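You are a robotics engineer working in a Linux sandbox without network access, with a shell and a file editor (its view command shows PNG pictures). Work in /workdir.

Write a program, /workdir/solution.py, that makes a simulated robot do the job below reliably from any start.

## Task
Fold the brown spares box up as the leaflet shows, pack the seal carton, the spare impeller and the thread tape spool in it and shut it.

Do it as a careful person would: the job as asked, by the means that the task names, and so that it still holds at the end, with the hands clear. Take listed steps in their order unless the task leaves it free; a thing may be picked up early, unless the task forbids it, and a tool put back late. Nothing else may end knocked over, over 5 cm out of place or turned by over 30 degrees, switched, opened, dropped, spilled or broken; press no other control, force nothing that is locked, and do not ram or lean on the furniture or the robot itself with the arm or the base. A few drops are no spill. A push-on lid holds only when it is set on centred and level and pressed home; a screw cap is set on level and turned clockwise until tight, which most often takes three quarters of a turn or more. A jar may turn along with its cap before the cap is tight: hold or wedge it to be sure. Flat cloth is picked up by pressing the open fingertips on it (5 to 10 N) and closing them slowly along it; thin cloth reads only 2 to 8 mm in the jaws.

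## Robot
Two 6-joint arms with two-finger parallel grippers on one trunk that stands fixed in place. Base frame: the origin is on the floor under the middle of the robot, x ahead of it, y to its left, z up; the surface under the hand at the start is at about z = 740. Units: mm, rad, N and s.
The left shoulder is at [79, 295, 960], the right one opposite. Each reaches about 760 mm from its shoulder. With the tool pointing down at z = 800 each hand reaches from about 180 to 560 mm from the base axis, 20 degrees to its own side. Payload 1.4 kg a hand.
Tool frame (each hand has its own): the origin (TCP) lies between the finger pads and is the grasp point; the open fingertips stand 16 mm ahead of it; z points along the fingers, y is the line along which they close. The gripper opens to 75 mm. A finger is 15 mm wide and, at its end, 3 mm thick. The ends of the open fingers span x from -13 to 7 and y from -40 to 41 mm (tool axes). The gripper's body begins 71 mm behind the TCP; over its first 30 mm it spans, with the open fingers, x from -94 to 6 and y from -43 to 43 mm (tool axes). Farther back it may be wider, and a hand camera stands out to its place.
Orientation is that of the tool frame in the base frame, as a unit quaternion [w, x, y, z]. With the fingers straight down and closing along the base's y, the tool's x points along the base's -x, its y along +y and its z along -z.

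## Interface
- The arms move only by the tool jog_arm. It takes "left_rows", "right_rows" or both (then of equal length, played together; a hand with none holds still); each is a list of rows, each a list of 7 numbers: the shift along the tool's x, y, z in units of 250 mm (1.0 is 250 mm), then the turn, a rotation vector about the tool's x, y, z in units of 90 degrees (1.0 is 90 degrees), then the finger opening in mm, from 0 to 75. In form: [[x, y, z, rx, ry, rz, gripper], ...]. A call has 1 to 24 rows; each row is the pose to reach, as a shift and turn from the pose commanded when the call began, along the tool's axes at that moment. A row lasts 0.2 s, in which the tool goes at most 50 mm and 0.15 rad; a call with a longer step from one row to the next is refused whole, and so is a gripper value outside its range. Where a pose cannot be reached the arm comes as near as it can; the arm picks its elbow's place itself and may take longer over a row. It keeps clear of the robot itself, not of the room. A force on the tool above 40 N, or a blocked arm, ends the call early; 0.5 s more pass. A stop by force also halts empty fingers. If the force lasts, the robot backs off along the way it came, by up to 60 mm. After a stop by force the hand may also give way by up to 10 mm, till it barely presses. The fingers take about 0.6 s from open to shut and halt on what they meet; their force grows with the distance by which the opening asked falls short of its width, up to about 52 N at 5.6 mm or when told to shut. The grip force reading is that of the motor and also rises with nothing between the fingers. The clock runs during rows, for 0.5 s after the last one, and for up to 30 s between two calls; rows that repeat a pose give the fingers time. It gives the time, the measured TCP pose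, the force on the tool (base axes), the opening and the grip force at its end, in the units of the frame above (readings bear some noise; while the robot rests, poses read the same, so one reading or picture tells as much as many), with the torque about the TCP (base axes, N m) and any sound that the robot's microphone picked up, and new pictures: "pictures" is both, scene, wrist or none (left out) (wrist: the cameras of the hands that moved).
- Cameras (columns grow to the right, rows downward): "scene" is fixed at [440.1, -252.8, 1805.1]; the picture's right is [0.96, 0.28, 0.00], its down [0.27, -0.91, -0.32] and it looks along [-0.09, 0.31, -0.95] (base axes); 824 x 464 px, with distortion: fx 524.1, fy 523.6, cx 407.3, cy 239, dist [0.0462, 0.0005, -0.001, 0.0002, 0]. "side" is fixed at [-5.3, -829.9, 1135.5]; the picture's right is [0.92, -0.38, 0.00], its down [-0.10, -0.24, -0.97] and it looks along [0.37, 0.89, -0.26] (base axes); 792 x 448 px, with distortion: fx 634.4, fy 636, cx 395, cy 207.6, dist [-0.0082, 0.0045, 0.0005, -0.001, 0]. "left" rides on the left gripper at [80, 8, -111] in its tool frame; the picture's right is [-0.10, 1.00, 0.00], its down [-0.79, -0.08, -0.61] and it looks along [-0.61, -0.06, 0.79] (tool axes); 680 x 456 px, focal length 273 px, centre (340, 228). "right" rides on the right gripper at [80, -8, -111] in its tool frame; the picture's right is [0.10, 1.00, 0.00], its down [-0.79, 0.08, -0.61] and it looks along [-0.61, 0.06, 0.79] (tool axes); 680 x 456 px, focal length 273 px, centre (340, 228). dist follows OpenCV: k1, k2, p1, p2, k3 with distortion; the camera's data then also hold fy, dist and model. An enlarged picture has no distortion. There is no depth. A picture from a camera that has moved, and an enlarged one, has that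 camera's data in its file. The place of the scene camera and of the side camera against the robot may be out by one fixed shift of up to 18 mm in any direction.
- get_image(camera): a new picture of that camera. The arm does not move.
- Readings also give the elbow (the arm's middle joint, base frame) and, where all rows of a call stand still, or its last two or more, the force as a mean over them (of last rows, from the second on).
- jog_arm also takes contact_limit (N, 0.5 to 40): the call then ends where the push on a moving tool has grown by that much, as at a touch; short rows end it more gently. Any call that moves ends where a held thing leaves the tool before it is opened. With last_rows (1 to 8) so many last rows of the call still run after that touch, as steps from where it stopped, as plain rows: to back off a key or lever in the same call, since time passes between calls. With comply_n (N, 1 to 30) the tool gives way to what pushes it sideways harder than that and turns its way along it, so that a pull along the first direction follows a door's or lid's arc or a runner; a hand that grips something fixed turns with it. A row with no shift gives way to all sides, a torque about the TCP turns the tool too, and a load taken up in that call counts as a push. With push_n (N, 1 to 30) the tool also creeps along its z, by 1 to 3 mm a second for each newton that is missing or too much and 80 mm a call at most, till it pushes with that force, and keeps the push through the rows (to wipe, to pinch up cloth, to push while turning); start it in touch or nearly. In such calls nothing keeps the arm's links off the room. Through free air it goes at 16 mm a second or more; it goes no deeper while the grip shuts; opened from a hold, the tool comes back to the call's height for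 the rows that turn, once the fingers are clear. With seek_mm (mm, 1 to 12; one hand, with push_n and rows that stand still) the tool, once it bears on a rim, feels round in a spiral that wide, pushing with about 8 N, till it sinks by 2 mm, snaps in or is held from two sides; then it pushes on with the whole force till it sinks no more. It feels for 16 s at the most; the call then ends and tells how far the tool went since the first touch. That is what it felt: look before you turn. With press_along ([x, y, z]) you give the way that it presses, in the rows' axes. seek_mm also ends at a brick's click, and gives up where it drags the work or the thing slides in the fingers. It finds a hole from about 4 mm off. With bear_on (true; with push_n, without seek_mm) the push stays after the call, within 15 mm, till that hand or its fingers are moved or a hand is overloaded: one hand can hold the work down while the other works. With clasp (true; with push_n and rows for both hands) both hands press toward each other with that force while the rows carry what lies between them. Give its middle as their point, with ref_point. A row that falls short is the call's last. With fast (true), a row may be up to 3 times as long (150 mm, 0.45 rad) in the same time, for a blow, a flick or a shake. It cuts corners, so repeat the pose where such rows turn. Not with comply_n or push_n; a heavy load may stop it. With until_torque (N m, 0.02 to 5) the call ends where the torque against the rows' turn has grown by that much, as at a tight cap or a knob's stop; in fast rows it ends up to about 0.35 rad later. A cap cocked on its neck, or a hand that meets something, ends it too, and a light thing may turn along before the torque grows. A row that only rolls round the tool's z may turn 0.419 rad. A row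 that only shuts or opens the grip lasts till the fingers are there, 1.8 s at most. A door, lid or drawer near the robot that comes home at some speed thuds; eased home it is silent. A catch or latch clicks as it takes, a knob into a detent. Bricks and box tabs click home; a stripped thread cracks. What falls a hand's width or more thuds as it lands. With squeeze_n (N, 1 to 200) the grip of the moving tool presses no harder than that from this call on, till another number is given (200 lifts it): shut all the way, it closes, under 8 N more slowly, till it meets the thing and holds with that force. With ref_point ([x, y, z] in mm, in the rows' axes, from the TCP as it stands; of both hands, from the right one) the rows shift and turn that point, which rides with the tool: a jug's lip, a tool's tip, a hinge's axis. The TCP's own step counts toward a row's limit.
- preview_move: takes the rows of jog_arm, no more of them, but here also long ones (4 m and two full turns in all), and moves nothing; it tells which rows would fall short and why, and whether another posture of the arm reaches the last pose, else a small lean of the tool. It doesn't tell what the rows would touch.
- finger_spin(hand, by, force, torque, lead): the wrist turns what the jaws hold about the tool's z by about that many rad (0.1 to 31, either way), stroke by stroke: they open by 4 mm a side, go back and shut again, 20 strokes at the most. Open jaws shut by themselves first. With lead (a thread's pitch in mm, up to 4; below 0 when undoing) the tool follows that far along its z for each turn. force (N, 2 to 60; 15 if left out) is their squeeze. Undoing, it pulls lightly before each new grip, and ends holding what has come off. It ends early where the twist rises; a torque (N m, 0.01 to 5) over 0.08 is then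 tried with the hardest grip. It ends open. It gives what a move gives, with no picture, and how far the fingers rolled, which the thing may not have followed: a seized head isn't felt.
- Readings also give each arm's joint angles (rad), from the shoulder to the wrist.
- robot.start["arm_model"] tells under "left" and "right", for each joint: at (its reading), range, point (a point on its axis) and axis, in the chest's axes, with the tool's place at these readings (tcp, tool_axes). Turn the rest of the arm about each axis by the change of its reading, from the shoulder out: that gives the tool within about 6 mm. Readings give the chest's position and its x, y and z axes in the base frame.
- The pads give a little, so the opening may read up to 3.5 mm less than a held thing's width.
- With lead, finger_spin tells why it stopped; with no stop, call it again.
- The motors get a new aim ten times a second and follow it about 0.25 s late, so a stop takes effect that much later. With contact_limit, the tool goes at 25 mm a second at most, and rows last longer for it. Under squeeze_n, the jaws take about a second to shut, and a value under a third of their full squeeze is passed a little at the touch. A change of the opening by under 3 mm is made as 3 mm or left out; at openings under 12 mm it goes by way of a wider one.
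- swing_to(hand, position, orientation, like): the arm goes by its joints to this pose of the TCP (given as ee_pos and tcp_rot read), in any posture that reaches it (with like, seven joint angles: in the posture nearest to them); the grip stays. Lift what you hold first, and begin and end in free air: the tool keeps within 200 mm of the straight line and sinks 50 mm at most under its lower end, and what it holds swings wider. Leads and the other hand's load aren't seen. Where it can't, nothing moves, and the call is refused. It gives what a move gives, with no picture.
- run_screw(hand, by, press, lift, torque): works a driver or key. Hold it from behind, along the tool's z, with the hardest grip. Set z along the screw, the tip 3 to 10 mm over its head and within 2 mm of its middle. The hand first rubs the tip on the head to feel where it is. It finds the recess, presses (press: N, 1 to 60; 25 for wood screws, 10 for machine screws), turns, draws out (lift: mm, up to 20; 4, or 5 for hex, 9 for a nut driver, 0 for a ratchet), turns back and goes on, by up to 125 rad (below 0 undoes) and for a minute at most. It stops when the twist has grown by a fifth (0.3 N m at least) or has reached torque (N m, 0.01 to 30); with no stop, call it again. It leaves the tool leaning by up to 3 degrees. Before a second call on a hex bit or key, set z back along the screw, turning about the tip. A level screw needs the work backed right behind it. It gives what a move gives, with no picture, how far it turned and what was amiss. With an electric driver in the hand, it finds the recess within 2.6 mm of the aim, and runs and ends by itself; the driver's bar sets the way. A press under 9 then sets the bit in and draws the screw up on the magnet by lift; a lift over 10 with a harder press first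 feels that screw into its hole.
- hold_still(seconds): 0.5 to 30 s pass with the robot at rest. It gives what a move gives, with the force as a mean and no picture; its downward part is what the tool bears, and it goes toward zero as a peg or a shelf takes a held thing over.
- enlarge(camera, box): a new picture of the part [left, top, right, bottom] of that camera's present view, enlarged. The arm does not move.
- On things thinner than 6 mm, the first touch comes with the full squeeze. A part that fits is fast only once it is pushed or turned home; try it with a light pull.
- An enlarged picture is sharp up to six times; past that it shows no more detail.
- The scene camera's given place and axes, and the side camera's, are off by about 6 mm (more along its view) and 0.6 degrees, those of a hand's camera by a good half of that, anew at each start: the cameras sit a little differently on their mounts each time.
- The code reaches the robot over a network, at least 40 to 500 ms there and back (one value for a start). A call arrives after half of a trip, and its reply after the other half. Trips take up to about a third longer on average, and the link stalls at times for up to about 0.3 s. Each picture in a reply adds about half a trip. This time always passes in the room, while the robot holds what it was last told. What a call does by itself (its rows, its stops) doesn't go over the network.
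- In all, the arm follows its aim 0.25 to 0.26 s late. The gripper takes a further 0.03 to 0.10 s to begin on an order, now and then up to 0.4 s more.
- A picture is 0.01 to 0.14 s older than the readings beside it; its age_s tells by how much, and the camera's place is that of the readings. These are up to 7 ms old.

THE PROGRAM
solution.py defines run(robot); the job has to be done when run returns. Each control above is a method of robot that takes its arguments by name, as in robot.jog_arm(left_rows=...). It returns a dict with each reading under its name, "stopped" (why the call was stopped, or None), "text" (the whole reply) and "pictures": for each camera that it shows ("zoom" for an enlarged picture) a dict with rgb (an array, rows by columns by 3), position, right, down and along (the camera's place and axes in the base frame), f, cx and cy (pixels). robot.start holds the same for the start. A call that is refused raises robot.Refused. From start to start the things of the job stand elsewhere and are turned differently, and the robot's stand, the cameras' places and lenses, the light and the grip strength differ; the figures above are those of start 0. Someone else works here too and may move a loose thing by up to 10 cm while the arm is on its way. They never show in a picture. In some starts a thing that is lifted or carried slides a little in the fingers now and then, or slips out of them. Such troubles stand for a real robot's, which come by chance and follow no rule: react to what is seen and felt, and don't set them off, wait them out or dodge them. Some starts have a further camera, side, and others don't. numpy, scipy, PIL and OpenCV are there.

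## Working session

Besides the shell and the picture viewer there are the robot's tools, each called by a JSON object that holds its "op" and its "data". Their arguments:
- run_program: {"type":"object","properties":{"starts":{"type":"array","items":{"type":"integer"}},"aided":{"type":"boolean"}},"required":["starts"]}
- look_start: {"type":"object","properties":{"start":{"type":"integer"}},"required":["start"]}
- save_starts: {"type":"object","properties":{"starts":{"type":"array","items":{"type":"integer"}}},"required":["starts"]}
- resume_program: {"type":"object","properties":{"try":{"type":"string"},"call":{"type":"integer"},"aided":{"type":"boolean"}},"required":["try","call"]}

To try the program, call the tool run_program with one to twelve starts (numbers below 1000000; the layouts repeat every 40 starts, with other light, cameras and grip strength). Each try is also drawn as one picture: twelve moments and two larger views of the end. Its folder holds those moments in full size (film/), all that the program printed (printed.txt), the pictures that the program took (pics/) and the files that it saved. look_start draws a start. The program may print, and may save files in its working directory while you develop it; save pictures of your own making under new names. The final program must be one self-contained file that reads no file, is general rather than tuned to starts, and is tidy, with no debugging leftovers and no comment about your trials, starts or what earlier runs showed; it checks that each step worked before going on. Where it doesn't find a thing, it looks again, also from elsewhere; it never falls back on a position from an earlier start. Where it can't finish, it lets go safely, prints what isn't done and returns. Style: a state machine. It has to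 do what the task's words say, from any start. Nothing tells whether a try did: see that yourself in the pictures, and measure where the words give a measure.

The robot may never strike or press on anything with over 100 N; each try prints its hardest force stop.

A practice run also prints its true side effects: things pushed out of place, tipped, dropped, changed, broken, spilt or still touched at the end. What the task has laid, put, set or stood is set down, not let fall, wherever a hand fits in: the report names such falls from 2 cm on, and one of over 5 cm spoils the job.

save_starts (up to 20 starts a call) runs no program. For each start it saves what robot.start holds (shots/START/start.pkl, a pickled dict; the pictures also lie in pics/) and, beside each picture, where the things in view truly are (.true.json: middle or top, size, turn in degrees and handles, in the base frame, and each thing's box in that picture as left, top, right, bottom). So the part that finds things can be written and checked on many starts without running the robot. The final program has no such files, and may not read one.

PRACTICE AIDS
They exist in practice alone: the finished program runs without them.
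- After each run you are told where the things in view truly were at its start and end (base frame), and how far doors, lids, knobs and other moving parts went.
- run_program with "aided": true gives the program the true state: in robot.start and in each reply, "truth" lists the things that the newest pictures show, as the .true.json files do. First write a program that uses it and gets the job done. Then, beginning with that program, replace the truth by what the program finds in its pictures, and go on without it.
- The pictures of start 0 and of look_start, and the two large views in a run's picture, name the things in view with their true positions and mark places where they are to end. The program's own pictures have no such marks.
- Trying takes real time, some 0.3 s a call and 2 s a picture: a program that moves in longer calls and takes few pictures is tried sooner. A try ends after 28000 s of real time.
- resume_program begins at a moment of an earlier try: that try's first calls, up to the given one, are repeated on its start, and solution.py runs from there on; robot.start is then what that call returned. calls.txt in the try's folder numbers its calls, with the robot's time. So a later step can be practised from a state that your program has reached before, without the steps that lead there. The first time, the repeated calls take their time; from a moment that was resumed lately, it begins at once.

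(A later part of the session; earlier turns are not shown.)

```bash
cd /workdir && ls && wc -l core.py sv.py job.py
```

```text
__pycache__
a.log
b.log
bel.py
boxm.py
build.py
cal1.py
cal2.py
cal3.py
cand_100.py
core.py
core_12.py
core_13.py
core_14.py
core_15.py
core_16.py
core_17.py
core_v1.py
core_v2.py
crop.py
d1.txt
d2.txt
d3.txt
dev.py
dry.py
e1.py
ed.py
ends.py
exp_ears.py
exp_pinch.py
fallback_095.py
final.py
fold.py
fr.py
geo.py
gp.py
jd.py
job.py
job_12.py
job_13.py
job_14.py
job_15.py
job_16.py
job_17.py
job_v1.py
job_v2.py
job_v3.py
kin.py
leaf.py
lib0.py
lib1.py
lib2.py
m.png
mont.py
p1.py
p2.py
p3.py
p4.py
p5.py
p6.py
p7.py
p8.py
p9.py
pics
pst.py
reach.py
rect.py
relook.py
runs
scan.py
scan2.py
scan3.py
shots
solution.py
start0
state
stub.py
summ.py
sv.py
sv_15.py
sv_16.py
sv_17.py
sv_v2.py
sv_v3.py
t1.py
t10.py
t11.py
t12.py
t13.py
t14.py
t15.py
t16.py
t17.py
t18.py
t19.py
t2.py
t20.py
t3.py
t4.py
t5.py
t6.py
t7.py
t8.py
t9.py
t_cal.py
t_clr.py
t_ekf.py
t_hold.py
t_look.py
t_meet.py
t_meet2.py
t_meet3.py
t_meet4.py
t_parts.py
t_pick.py
tips.py
top.py
top2.py
vis.py
   880 core.py
   291 sv.py
  1416 job.py
  2587 total
```

View /workdir/m.png

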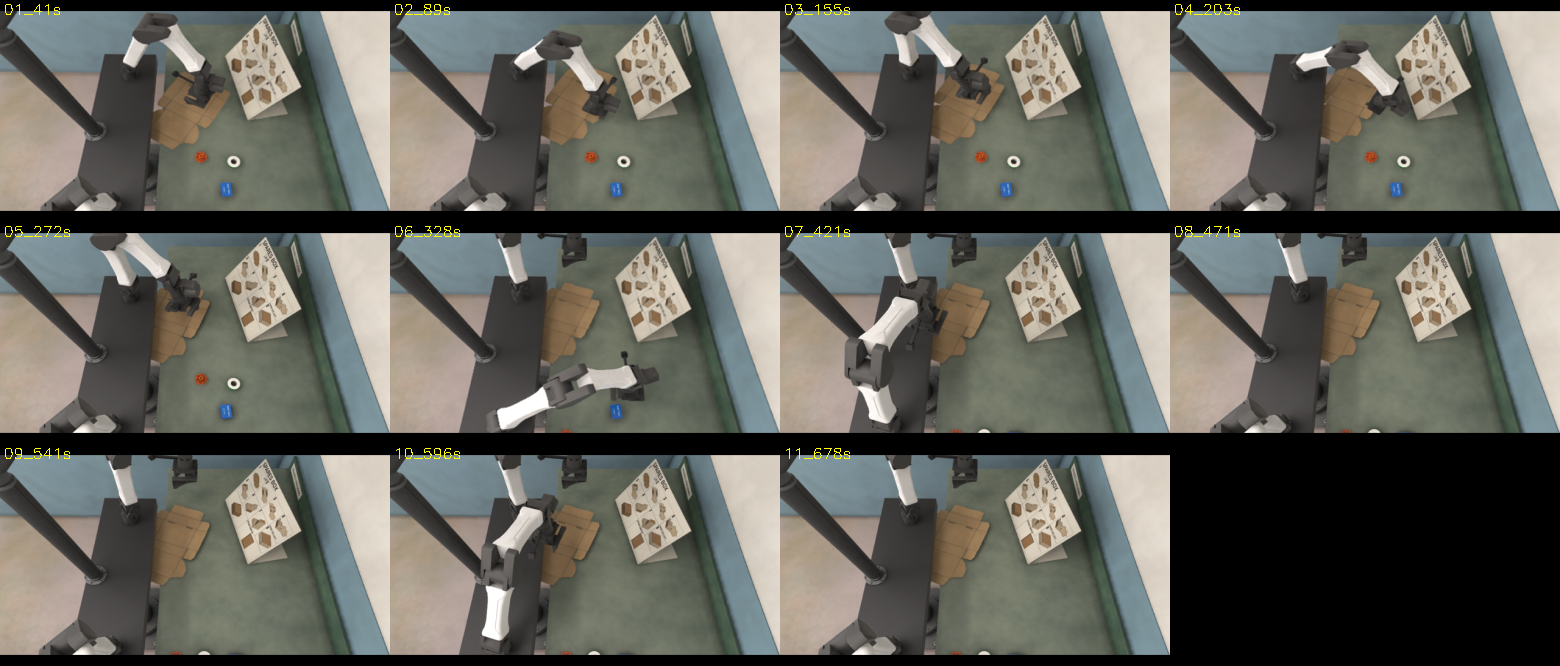

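```bash
cd /workdir && sed -n 1,520p job.py
```

```text
from collections import Counter
from enum import Enum
from itertools import compress, islice, product
from scipy.ndimage import distance_transform_edt
from scipy.sparse import csr_matrix
from scipy.sparse.csgraph import dijkstra
from core import *
from sv import *

# ---------------------------------------------------------------- ways of laying a hand on the box
# A pose is the place of the fingertips and the tool's axes, in the box frame.

FLAT_WIDTH = {'L': 54.7, 'R': 54.7, 'F': 55, 'I': 52.6, 'flap': 46.1, 'LW': 46, 'RW': 46}


def sin(angle):
    return np.sin(rad(angle))


def cos(angle):
    return np.cos(rad(angle))


def heading(angle):
    return np.array([cos(angle), sin(angle), 0])


def ray(angle):
    return np.array([cos(angle), sin(angle)])


def between(a, b, step):
    """Values from after a up to b, no more than step apart."""
    return np.linspace(a, b, int(abs(b - a) / step) + 2)[1:]


def filled_in(path, count):
    """So many rows from each row of a table to the next."""
    return [row for a, b in zip(path, path[1:]) for row in np.linspace(a, b, count + 1)[1:]]


def springs_back_to(angle):
    """Where a crease comes to rest after it was held at this angle."""
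    return 0.635 * angle - 6


def gap_between(moving, fixed, shifts):
    """How far a convex shape in the plane stays from another one at each of its shifts; less than 0 where they overlap."""
    normals = ray(np.arange(0, 360, 15))
    return (shifts @ normals + (moving @ normals).min(0) - (fixed @ normals).max(0)).max(1)


class Way:
    """One way to do a step: its cost, its telling poses with their finger openings, and the panels it touches."""

    cost, hands, touches = 0, HANDS, ()
    grade = 0       # a way of a higher grade is less sure, and is taken only if no place near by allows a lower one
    rests = both_halves([(62, -50), (62, 50)])      # points that need the bench under them
    held = None     # how many of the poses are taken while the other hand holds the box
    outcomes = ()   # crease angles that it may leave behind when it goes wrong
    raised = [(0, 0, 1e4)]      # points of the panels that it moves toward the holding arm

    def keys(self):
        raise NotImplementedError


class Across(Way):
    """The jaws across the crease of a panel that lies flat: x runs outward from the crease, w up."""

    SCOOP = -25     # the tilt with which the outer finger gets under a lifted edge

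    def __init__(self, name, side, lean, along=0):
        _, point, out, _ = PANELS[name]
        self.name, self.width, self.out = name, FLAT_WIDTH[name], np.array([*out, 0.])
        self.axis = np.cross(self.out, Z)
        self.origin = np.array([*point, 6 * abs(sin(lean))]) + along * self.axis
        self.R = upright(side * self.axis, lean)
        self.outer = np.sign(self.R[:, 1] @ self.out)
        self.cost, self.touches, self.grade = 0.3 * abs(lean), (name,), int(abs(lean) > 20) + int(abs(lean) > 30)
        self.rests = Way.rests + [(self.origin + x * self.out + s * self.axis)[:2] for x in (0, self.width + 8) for s in (-40, 40)]
        self.outcomes = [{name: angle} for angle in (0, 20, 42, 65, 88)]
        self.label = (name, side, lean, along)

    def pose(self, x, w, tilt, y=0):
        """The point that lies y outward of the middle between the tips is at (x, w); the hand tilts inward."""
        R = turn(self.axis, rad(tilt)) @ self.R
        return self.origin + x * self.out + w * Z - y * self.outer * R[:, 1], R

    def polar(self, radius, angle):
        """The shut fingers lie along the panel."""
        return self.pose(radius * cos(angle), CARD / 2 + radius * sin(angle), angle - 90)

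    def scoop_keys(self):
        return [(self.pose(self.width + 14, 40, self.SCOOP, 16), 32), (self.pose(self.width - 8, 6, self.SCOOP, 16), 32)]


class Pinch(Across):
    """The inner finger holds the crease down while the outer one takes the edge up."""

    TILT = 44

    def keys(self):
        return [(self.pose(20, 30, -4), 75), (self.pose(20, 0, -4), 75), (self.pose(0, 3, Pinch.TILT, -26), 52),
                (self.pose(5, 45, 5, -37), 75)]


class Swing(Across):
    """The fingers take the lifted edge by its faces and turn it past upright."""

    FULL, FLAP, PART = 149, 124, 104

    def __init__(self, name, side, lean, top):
        super().__init__(name, side, lean)
        self.top, self.cost = top, self.cost + 22 * (top == self.PART)
        self.label += (top,)

    def viewing(self):
        return self.pose(-25, 85, 15)

    def keys(self):
        return [*self.scoop_keys(), *[(self.polar(self.width - 14, angle), 3) for angle in between(90, self.top, 35)],
                (self.polar(self.width + 15, 80), 40), (self.viewing(), 75)]


class Stand(Swing):
    """A pinch and then a swing."""

    def keys(self):
        return Pinch.keys(self) + super().keys()


class Grasp(Way):
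    """The fingers take a standing side, ear or wing by its faces from above."""

    GAP = 36

    def __init__(self, name, angles, flip, lean):
        self.name, self.angles, self.touches, self.cost = name, angles, (name, name[0]), 0.3 * abs(lean)
        up = np.array([1. if name[0] == 'R' else -1., 0, 0])
        self.point = np.array({'': (123, 0), 'B': (123, 103), 'F': (123, -103), 'W': (108, 196)}[name[1:]] + (CARD / 2,)) * [up[0], 1, 1]
        self.R = turn(Z, rad(lean)) @ np.array([flip * Y, np.cross(-up, flip * Y), -up]).T
        self.outcomes = [{name: angle} for angle in (-10, 20, 55, 87)]
        self.label = (name, flip, lean)

    def pose(self, back=0, **angles):
        R, t = panel_poses({**self.angles, **angles})[self.name]
        return R @ (self.point - back * self.R[:, 2]) + t, R @ self.R

    def keys(self):
        return [(self.pose(40), self.GAP), (self.pose(), self.GAP)]


class Handle(Grasp):
    """A side by which the box is slid. The shutting jaws may bring it up a little, but never leave it leaning inward."""

    def __init__(self, name, angles, flip, lean, rise):
        super().__init__(name, {**angles, name: min(angles[name] + rise, 87)}, flip, lean)
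        self.rise = max(self.angles[name] - angles[name], 0)
        self.GAP, self.cost = 36 + 1.2 * self.rise, self.cost + self.rise


def handles(names, angles):
    return [Handle(name, angles, flip, lean, rise) for name in names for flip in (1, -1) for lean in (-30, -15, 0, 15, 30, 45, -45)
            for rise in ((0, 11, 22) if angles[name] < 72 else (0,))]


class EarTurn(Grasp):
    """The jaws come down already turned a little; shutting them brings the ear there."""

    SIDE, FIRST, TOP = 87, 22, 148

    def __init__(self, name, angles, flip, lean):
        super().__init__(name, angles, flip, lean)
        outward = np.sign(self.point[1]) * Y
        if self.R[:, 0] @ outward > 0:      # the fingers' slanted edges face the side and may not come down on it
            self.point, self.hands = self.point + 6 * outward, HANDS * bool(self.R[:, 2] @ outward < .01)

    def at(self, angle, back=0):
        return self.pose(back, **{self.name[0]: self.SIDE, self.name: angle})

    def start(self):
        return min(self.angles[self.name] + self.FIRST, max(self.angles[self.name], 45))

    def first(self, back=0):
        return self.pose(back, **{self.name: self.start()})

    def keys(self):
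        return [(self.first(40), 62), (self.first(), 62), (self.at(60), 3), (self.at(90), 3), (self.at(120), 3), (self.at(self.TOP), 3), (self.at(80, 40), 24)]


class Lift(Grasp):
    """A wing serves as the handle by which the lid and the back wall come off the bench."""

    TOP = 60

    def __init__(self, name, angles, flip, lean):
        super().__init__(name, angles, flip, lean)
        self.touches, self.outcomes = (name,), [{'B': angle} for angle in (0, 22, 45)]

    def keys(self):
        return super().keys() + [(self.pose(B=self.TOP), 3), (self.pose(40, B=springs_back_to(self.TOP)), self.GAP)]


class WallGrasp(Way):
    """The fingers take the finished front wall by its faces."""

    GAP, touches = 36, ('F', 'T', 'I', 'LF', 'RF')

    def __init__(self, u, flip, lean):
        self.tip, self.R, self.cost = np.array([u, -63, 38.]), upright(flip * X, lean), 0.2 * abs(lean)
        self.label = ('wall', u, flip, lean)

    def pose(self, back=0):
        return self.tip - back * self.R[:, 2], self.R

    def keys(self):
        return [(self.pose(45), self.GAP), (self.pose(), self.GAP)]


def wall_grasps():
    return [WallGrasp(flip * u, flip, lean) for flip in (1, -1) for u in (0, 45) for lean in (-15, 0, 18, 33, 44)]


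class Shut(Way):
    """The jaws straddle the lid's far crease. The rear finger pushes the lid over, the front one bends the flap inward."""

    # the angles of the back wall and of the lid, the hand's tilt toward the front, the opening
    RAISE = np.array([(88, 0, -35, 75), (90, 12, -40, 75)])
    CLOSE = np.array([(90, 12, -40, 75), (90, 12, -40, 56), (90, 12, -31, 46), (90, 12, -21, 34), (90, 13, -19, 32), (90, 44, 12, 32),
                      (89, 74, 40, 32), (90, 74, 25, 44), (90, 76, 5, 58), (90, 93, 0, 60)], float)
    REACH, touches, held = 31, ('lid', 'flap', 'LW', 'RW', 'F', 'T', 'I', 'LF', 'RF'), 4
    SHUT = dict(B=88, lid=94, flap=86)
    outcomes = [dict(B=wall, lid=lid, flap=72) for wall, lid in ((22, 0), (50, 0), (55, 20), (60, 45), (84, 62), (87, 80))] + [SHUT]

    def __init__(self, angles, side, lean, u):
        self.start, self.u, self.cost = (angles['B'], angles['lid'], -35, 75), u, 0.3 * abs(lean) + 0.1 * abs(u)
        self.R, self.lower = upright(side * X, lean), 6 * abs(sin(lean))
        self.rear = np.sign(self.R[1, 1])
        self.raised = panel_points({**angles, 'B': 90, 'lid': 12}, self.touches[:4])
        slack = np.clip(.85 * angles['lid'] - 3, 0, 42) * np.array([-1, 1, 0, 0])       # a lid that is bent already keeps the wall back
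        self.RAISE, self.CLOSE = self.RAISE + slack, self.CLOSE + slack * (np.arange(len(self.CLOSE)) < 5)[:, None]
        self.CLOSE[5, 1:3] += np.clip(angles['lid'] - 26, 0, 22)
        self.label = ('shut', side, lean, u)

    def at(self, wall, lid, tilt, gap, back=0):
        R, t = panel_poses({'B': wall, 'lid': lid})['lid']
        tool, slope = turn(X, rad(tilt)) @ self.R, turn(X, rad(max(wall + lid, 90 + tilt)))
        rear_tip = R @ [self.u, 244.5, CARD / 2] + t - slope @ [0, self.REACH, CARD / 2] + (self.lower + back) * turn(X, rad(tilt))[:, 2]
        return rear_tip - self.rear * gap / 2 * tool[:, 1], tool

    def push(self, wall, lid, tilt, gap):
        """The force that turns the lid, and that which keeps the jaws from riding up over the crease."""
        return 1.2 * turn(X, rad(wall + lid))[:, 2] - np.interp(gap, [34, 46], [2.5, 0]) * turn(X, rad(tilt))[:, 2]

    def keys(self):
        return [(self.at(*self.start, 70), 75), *[(self.at(*k), k[3]) for k in (self.start, *self.CLOSE[[0, 4, 5, 6, 9]])],
                (self.at(*self.CLOSE[-1], 60), 75)]


class PressShut(Shut):
    """The flap is in; the lid only has to go down."""

    def keys(self):
        return [(self.at(*self.CLOSE[-2], 50), 75), (self.at(*self.CLOSE[-1]), 60)]


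class Hold(Way):
    """Both fingertips press the blank on the bench, somewhere along its middle line."""

    GAP = 70

    def __init__(self, v, direction, lean):
        self.tip = np.array([0, v, CARD + 6 * abs(sin(lean))])
        self.R, self.cost = upright(heading(direction), lean), 0.15 * abs(lean)
        self.rests = Way.rests + [(self.tip + y * self.R[:, 1])[:2] for y in (-45, 45)]
        self.label = ('hold', v, direction, lean)

    def pose(self, up=0):
        return self.tip + up * Z, self.R

    def keys(self):
        return [(self.pose(30), self.GAP), (self.pose(), self.GAP)]


def holds(*spots):
    return [Hold(v, direction, lean) for v in spots for direction in range(0, 360, 30) for lean in (-15, 0, 20, 36)]


class Roll(Across):
    """The front wall: it is raised by its inner wall, its top crease is broken, and its inner wall is rolled over."""

    # the wall's angle, that of both top creases together, the push inward and downward
    RISE = np.array([(0, 65, 0, 0), (15, 58, 5, 1), (35, 45, 5, 2.5), (60, 30, 4, 3), (86, 15, 2.5, 4)])
    # the outer fingertip's height, the hand's tilt, the opening, the push inward and downward
    TUCK = np.array([(48, -40, 75, 3.5, 0), (48, -40, 50, 3, .5), (47, -20, 48, 2, 2), (43, 0, 46, 1, 3), (29, 0, 40, 0, 3.5), (9, 0, 36, 0, 3)])
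    RAISED, FLAT, LOW, TOP, AGAIN = 48, 10, 22, 100, (85, 37)      # angles of the wall and of its top while the top crease is broken
    LOCKED = dict(F=89.6, T=81, I=98.4)

    def __init__(self, side, lean):
        super().__init__('F', side, lean)
        self.inner = Across('I', side, lean)
        self.touches = 'F', 'T', 'I', 'LF', 'RF'
        self.outcomes = [dict(zip('FTI', angles)) for angles in (
            (0, 0, 20), (25, 2, 22), (50, 2, 22), (22, 52, 20), (18, 75, 32), (50, 55, 25), (55, 60, 55))] + [self.LOCKED]

    def by_inner_wall(self, wall, bend, radius):
        """The jaws hold the inner wall, their tips so far from its crease."""
        return self.pose(*(55 * ray(wall) + 6.9 * ray(wall + min(bend / 2, 10)) + radius * ray(wall + bend) + [0, 1.5]), wall + bend - 90)

    def deep(self, wall, top, back=0):
        """The jaws hold the inner wall and the wall's top as one; their tips lie just short of the top crease."""
        return self.pose(*(55 * ray(wall) + (back + 1) * ray(wall + top) + [0, 1.5]), wall + top - 90)

    def behind(self, wall, off=0, back=0):
        """The jaws are wide open, the outer finger lies behind the wall's top."""
        tilt = np.interp(wall, [40, 80], [-25, self.TUCK[0, 1]])
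        top = 55.5 * ray(wall) + 1.5 * ray(wall - 90) + [off, 1.5]
        return self.pose(*(top - np.interp(wall, [25, 60], [6, 9]) * ray(max(wall, 90 + tilt)) + back * ray(90 + tilt)), tilt, 37.5)

    def astride(self, height, tilt, gap):
        """The outer finger keeps the wall upright, the inner one bears on the inner wall."""
        return self.pose(2.5 + tilt / 40, height, tilt, gap / 2)

    def keys(self):
        return ([*self.inner.scoop_keys(), (self.by_inner_wall(*self.RISE[-1, :2], 38), 3), (self.deep(self.RAISED, self.FLAT, 80), 75),
                 (self.deep(self.LOW, self.TOP), 3), (self.deep(*self.AGAIN), 3), (self.behind(30, 10, 60), 75), (self.behind(30), 75)]
                + [(self.astride(*k[:3]), k[2]) for k in self.TUCK[[0, 3]]] + [(self.astride(w, 0, 40), 40) for w in (7, 80)])


class Take:
    """The jaws round a part; the direction of the hand's camera is in the part's frame."""

    def __init__(self, direction, lean):
        self.direction, self.lean = direction, lean
        self.tip = 6 * abs(sin(lean)) * Z - 8 * sin(lean) * heading(direction)      # their low corners by the part's middle
        self.R = upright(heading(direction), lean)

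    def pose(self, place, up=0):
        return turn(Z, place[2]) @ self.tip + [*place[:2], BENCH + up], turn(Z, place[2]) @ self.R


class Put(Way):
    """A part is lowered where it and the fingers have the most room, and is then edged over the floor toward its slot."""

    WALLS = np.array([(-85, -58), (85, 63)])
    SHIFTS = np.mgrid[-10:11:2, -24:25:2].reshape(2, -1).T
    ABOVE, touches = 73, ('L', 'R', 'F', 'T', 'I', 'LF', 'RF', 'LB', 'RB')

    def __init__(self, part, direction, lean, hands, others):
        self.take, self.hands, self.gap = Take(direction, lean), hands, part.width + 8
        shut, spots = self.fingers(part.width, 61), part.slot + self.SHIFTS
        final = np.clip(part.slot, self.WALLS[0] - shut.min((0, 1)), self.WALLS[1] - shut.max((0, 1)))
        moving = np.vstack([*self.fingers(self.gap - 4, 61), part.body[:, :2]])
        to_walls = np.minimum(spots + moving.min(0) - self.WALLS[0], self.WALLS[1] - spots - moving.max(0)).min(1)
        to_parts = np.min([to_walls] + [gap_between(shape, fixed, spots) for fixed in others
                                        for shape in (*self.fingers(self.gap, 24), part.body[:, :2])], 0)
        costs = 3 * (8 - to_walls).clip(0) + 2 * (6 - to_parts).clip(0) + .1 * np.abs(spots - final).sum(1) + 99 * (to_walls < 5)
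        best = np.argmin(costs)
        self.spot, self.final = np.array([*spots[best], 0]), np.array([*final, 0])
        self.cost = costs[best] + np.abs(final - part.slot) @ [1.2, .7] + .1 * abs(lean)
        self.grade = min(int(self.cost / 20), 2)
        self.fits = to_walls[best] >= 5 and abs(final[0] - part.slot[0]) < 2 and abs(final[1] - part.slot[1]) < 14
        self.label = (part.name, direction, lean, self.spot[:2], self.final[:2], round(to_walls[best], 1), round(to_parts[best], 1))

    def fingers(self, gap, height):
        """Each finger up to a height, as seen from above."""
        finger = (hand_points(gap)[:4 * len(FINGER)] - TIP * Z).reshape(2, -1, 3) @ self.take.R.T + self.take.tip + CARD * Z
        return finger[:, finger[0, :, 2] < height, :2]

    def pose(self, up=0, spot=None):
        return self.take.pose(self.spot if spot is None else spot, CARD + up - BENCH)

    def keys(self):
        return [(self.pose(self.ABOVE), self.gap), (self.pose(), self.gap)]


def place_frames(places):
    """Rotations and shifts of box frames from rows of x, y and yaw."""
    c, s, zero = np.cos(places[:, 2]), np.sin(places[:, 2]), np.zeros(len(places))
    return np.stack([c, -s, zero, s, c, zero, zero, zero, zero + 1], -1).reshape(-1, 3, 3), np.c_[places[:, :2], zero + BENCH]


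# ---------------------------------------------------------------- where to do a step

class Planner:
    """Finds a hand and a way for a step, a place for the box at which there is one, and a route to that place."""

    AXES = np.arange(220, 680, 20), np.arange(-380, 580, 20), rad(np.arange(0, 360, 10))
    CORNER, VOXEL, VOXELS = np.array([-100, -800, BENCH]), 8, (140, 200, 48)
    LEVER = np.array([1, 1, 170])       # a turn of one radian counts as so many millimetres

    def __init__(self, rig, scout):
        self.rig, self.belief, self.scout = rig, rig.belief, scout
        self.resting = {hand: arm.chain.surface(arm.chain.solve(*rig.REST[hand]), 75, KEPT_CLEAR) for hand, arm in rig.arms.items()}
        self.field = self.things = None
        self.chosen, self.failed = [], []       # hands with their ways
        self.barred = []                        # places to which no hand can slide the box from where it is

    def note_failure(self):
        self.failed, self.chosen = self.failed + self.chosen, []

    def failures(self, hand, way):
        """How often much the same way has gone wrong."""
        return sum(hand == h and np.linalg.norm(way.tips[0] - w.tips[0]) < 25 and np.trace(way.turns[0].T @ w.turns[0]) > 2.98 for h, w in self.failed)

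    def voxels(self, points):
        return tuple(np.moveaxis(np.clip((points - self.CORNER) / self.VOXEL + .5, 0, np.array(self.VOXELS) - 1).astype(int), -1, 0))

    def map_room(self):
        """Maps how far each point lies from the robot's trunk and from the things on the bench."""
        empty, self.things = np.ones(self.VOXELS, bool), cKDTree(np.vstack([self.CORNER, *self.rig.obstacles.values()]))
        empty[self.voxels(self.things.data)] = False
        points = np.moveaxis(np.indices(self.VOXELS), 0, -1) * self.VOXEL + self.CORNER
        self.field = np.minimum(distance_transform_edt(empty) * self.VOXEL, trunk_distance(points))

    def room(self, points, places):
        """How far points that go with the box stay from all else."""
        R, t = place_frames(places)
        return self.field[self.voxels(points @ R.transpose(0, 2, 1) + t[:, None])].min(1)

    def on_bench(self, places, points, margin):
        R, t = place_frames(places)
        return ((R[:, :2, :2] @ np.transpose(points)).min(2) + t[:, :2] > self.scout.bench[0] + margin).all(1)

    def free(self, places):
        """How much room the box has at these places; none where it would not lie safely on the bench."""
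        points = panel_points(self.belief.angles())
        points = np.vstack([points[::60], outline_of(points), outline_of(points[points[:, 2] < 12], 20)])
        return np.where(self.on_bench(places, PANELS['base'][3] + PANELS['B'][3], -30), self.room(points, places), -1)

    def clear_of_box(self, ways):
        """Those ways in which the hand keeps off the panels that it is not to touch."""
        angles, trees, kept = self.belief.angles(), {}, []
        for way in ways:
            if way.touches not in trees:
                points = panel_points(angles, [name for name in NAMES if name not in way.touches])
                trees[way.touches] = cKDTree(np.vstack([points[points[:, 2] > 12], [0, 0, 1e4]]))
            poses, way.gaps = zip(*way.keys())
            way.tips, way.turns = map(np.array, zip(*poses))
            hands = np.array([(hand_points(gap) - TIP * Z) @ R.T + tip for (tip, R), gap in zip(poses, way.gaps)])
            way.points, way.while_held = hands.reshape(-1, 3), hands[:way.held].reshape(-1, 3)
            room = trees[way.touches].query(way.points, distance_upper_bound=20)[0].min()
            if room > 6 and hands[:, -len(HAND_BODY):, 2].min() > 10:
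                way.penalty = way.cost + 20 - min(room, 20)
                way.outline = np.vstack([outline_of(way.points[way.points[:, 2] < top]) for top in (way.points[:, 2].min() + 25, 125, 999)
                                         if top > way.points[:, 2].min()])
                kept.append(way)
        return kept

    def pair(self, ways, holding):
        """Notes for each way which holds leave it room."""
        for way in ways:
            tree = cKDTree(way.while_held)
            way.holds = np.array([tree.query(hold.points[::3], distance_upper_bound=30)[0].min() > 22 for hold in holding], bool)

    def joints(self, hand, way, places):
        R, t = place_frames(places)
        q, slack = self.rig.arms[hand].chain.inverse(way.tips @ R.transpose(0, 2, 1) + t[:, None], R[:, None] @ way.turns,
                                                     self.belief.offsets(hand))
        return q, slack.min(1)

    def reaches(self, hand, ways, places, wanted):
        """For each way and place, whether the hand gets there."""
        good = np.zeros((len(ways), len(places)), bool)
        for row, way in zip(good, ways):
            left = np.flatnonzero(self.on_bench(places, way.rests, 100 * wanted - 5) & (hand in way.hands and self.failures(hand, way) < 2))
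            left = left[self.joints(hand, way, places[left])[1] > wanted]
            row[left] = self.room(way.outline, places[left]) > 8 + 70 * wanted
        return good

    def ranked(self, hand, ways, place, avoid, wanted):
        """The ways that this hand can take at a place, the best first, each with its worth and the arm's joints."""
        trees = self.things, cKDTree(avoid)
        tried = [(way, *self.joints(hand, way, place)) for way, good in zip(ways, self.reaches(hand, ways, place, wanted)) if good[0]]
        tried = [(min(100 * slack[0], 30) - way.penalty - 15 * self.failures(hand, way), way, q[0]) for way, q, slack in tried]
        for worth, way, q in sorted(tried, key=lambda entry: -entry[0])[:20]:
            room = min(self.rig.clearance(hand, k, gap, trees, False) for k, gap in zip(q, way.gaps))
            if room > 8 + 70 * wanted + 6 * self.failures(hand, way):
                yield worth + min(room - 30, 0), way, q

    def at(self, place, ways, holding, wanted):
        """The working hand, its way and the other hand's hold; or None."""
        place, choices = np.atleast_2d(place), []
        (R,), (t,) = place_frames(place)
        for hand in HANDS:
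            for worth, way, q in islice(self.ranked(hand, ways, place, self.resting[other(hand)], wanted), 3):
                if not holding:
                    choices.append((worth, hand, way, None))
                    continue
                swept = np.vstack([self.rig.arms[hand].chain.surface(k, gap, KEPT_CLEAR) for k, gap in zip(q[:way.held], way.gaps)])
                raised, holder = cKDTree(way.raised @ R.T + t), self.rig.arms[other(hand)].chain
                fitting = ((min(worth, hold_worth), hand, way, hold)
                           for hold_worth, hold, k in self.ranked(other(hand), list(compress(holding, way.holds)), place, swept, wanted)
                           if raised.query(holder.surface(k[-1], 10), distance_upper_bound=20)[0].min() > 14)
                choices += islice(fitting, 3)
        return max(choices, key=lambda choice: choice[0])[1:] if choices else None

    def change(self, start, goal):
        change = goal - start
        change[..., 2] = (change[..., 2] + np.pi) % (2 * np.pi) - np.pi
        return change

    def standing_sides(self):
        return [name for name in 'LR' if self.belief.angles()[name] > 48]

    def routes(self):
        """The cost of sliding the box to each place of a grid, and each place's forerunner. Only a standing side turns it."""
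        here, turns = self.belief.x[Belief.BOX], (-1, 0, 1) if self.standing_sides() else (0,)
        self.grid = np.stack(np.meshgrid(*self.AXES, indexing='ij'), -1).reshape(-1, 3) + [0, 0, here[2]]
        room, shape = self.free(self.grid), [len(axis) for axis in self.AXES]
        reached = np.min([np.linalg.norm(self.grid[:, :2] - arm.chain.foot[:2], axis=1) for arm in self.rig.arms.values()], 0) < 640
        distance = np.linalg.norm(self.change(here, self.grid) * self.LEVER, axis=1)
        usable = reached & (room >= np.minimum(max(self.free(here[None])[0], 0) + distance / 8 - 4, 14))
        for place in self.barred:
            usable &= np.linalg.norm(self.change(self.grid, place) * self.LEVER, axis=1) > 24
        cells, index = np.indices(shape).reshape(3, -1).T, np.arange(len(room))
        near = np.flatnonzero(usable & (distance < 45) & np.isin((cells[:, 2] + 1) % shape[2] - 1, turns))
        links = [(np.full(len(near), len(room)), near, distance[near] + 1)]
        for step in product((-1, 0, 1), (-1, 0, 1), turns):
            to = np.ravel_multi_index((cells + step).T, shape, mode=('clip', 'clip', 'wrap'))
```

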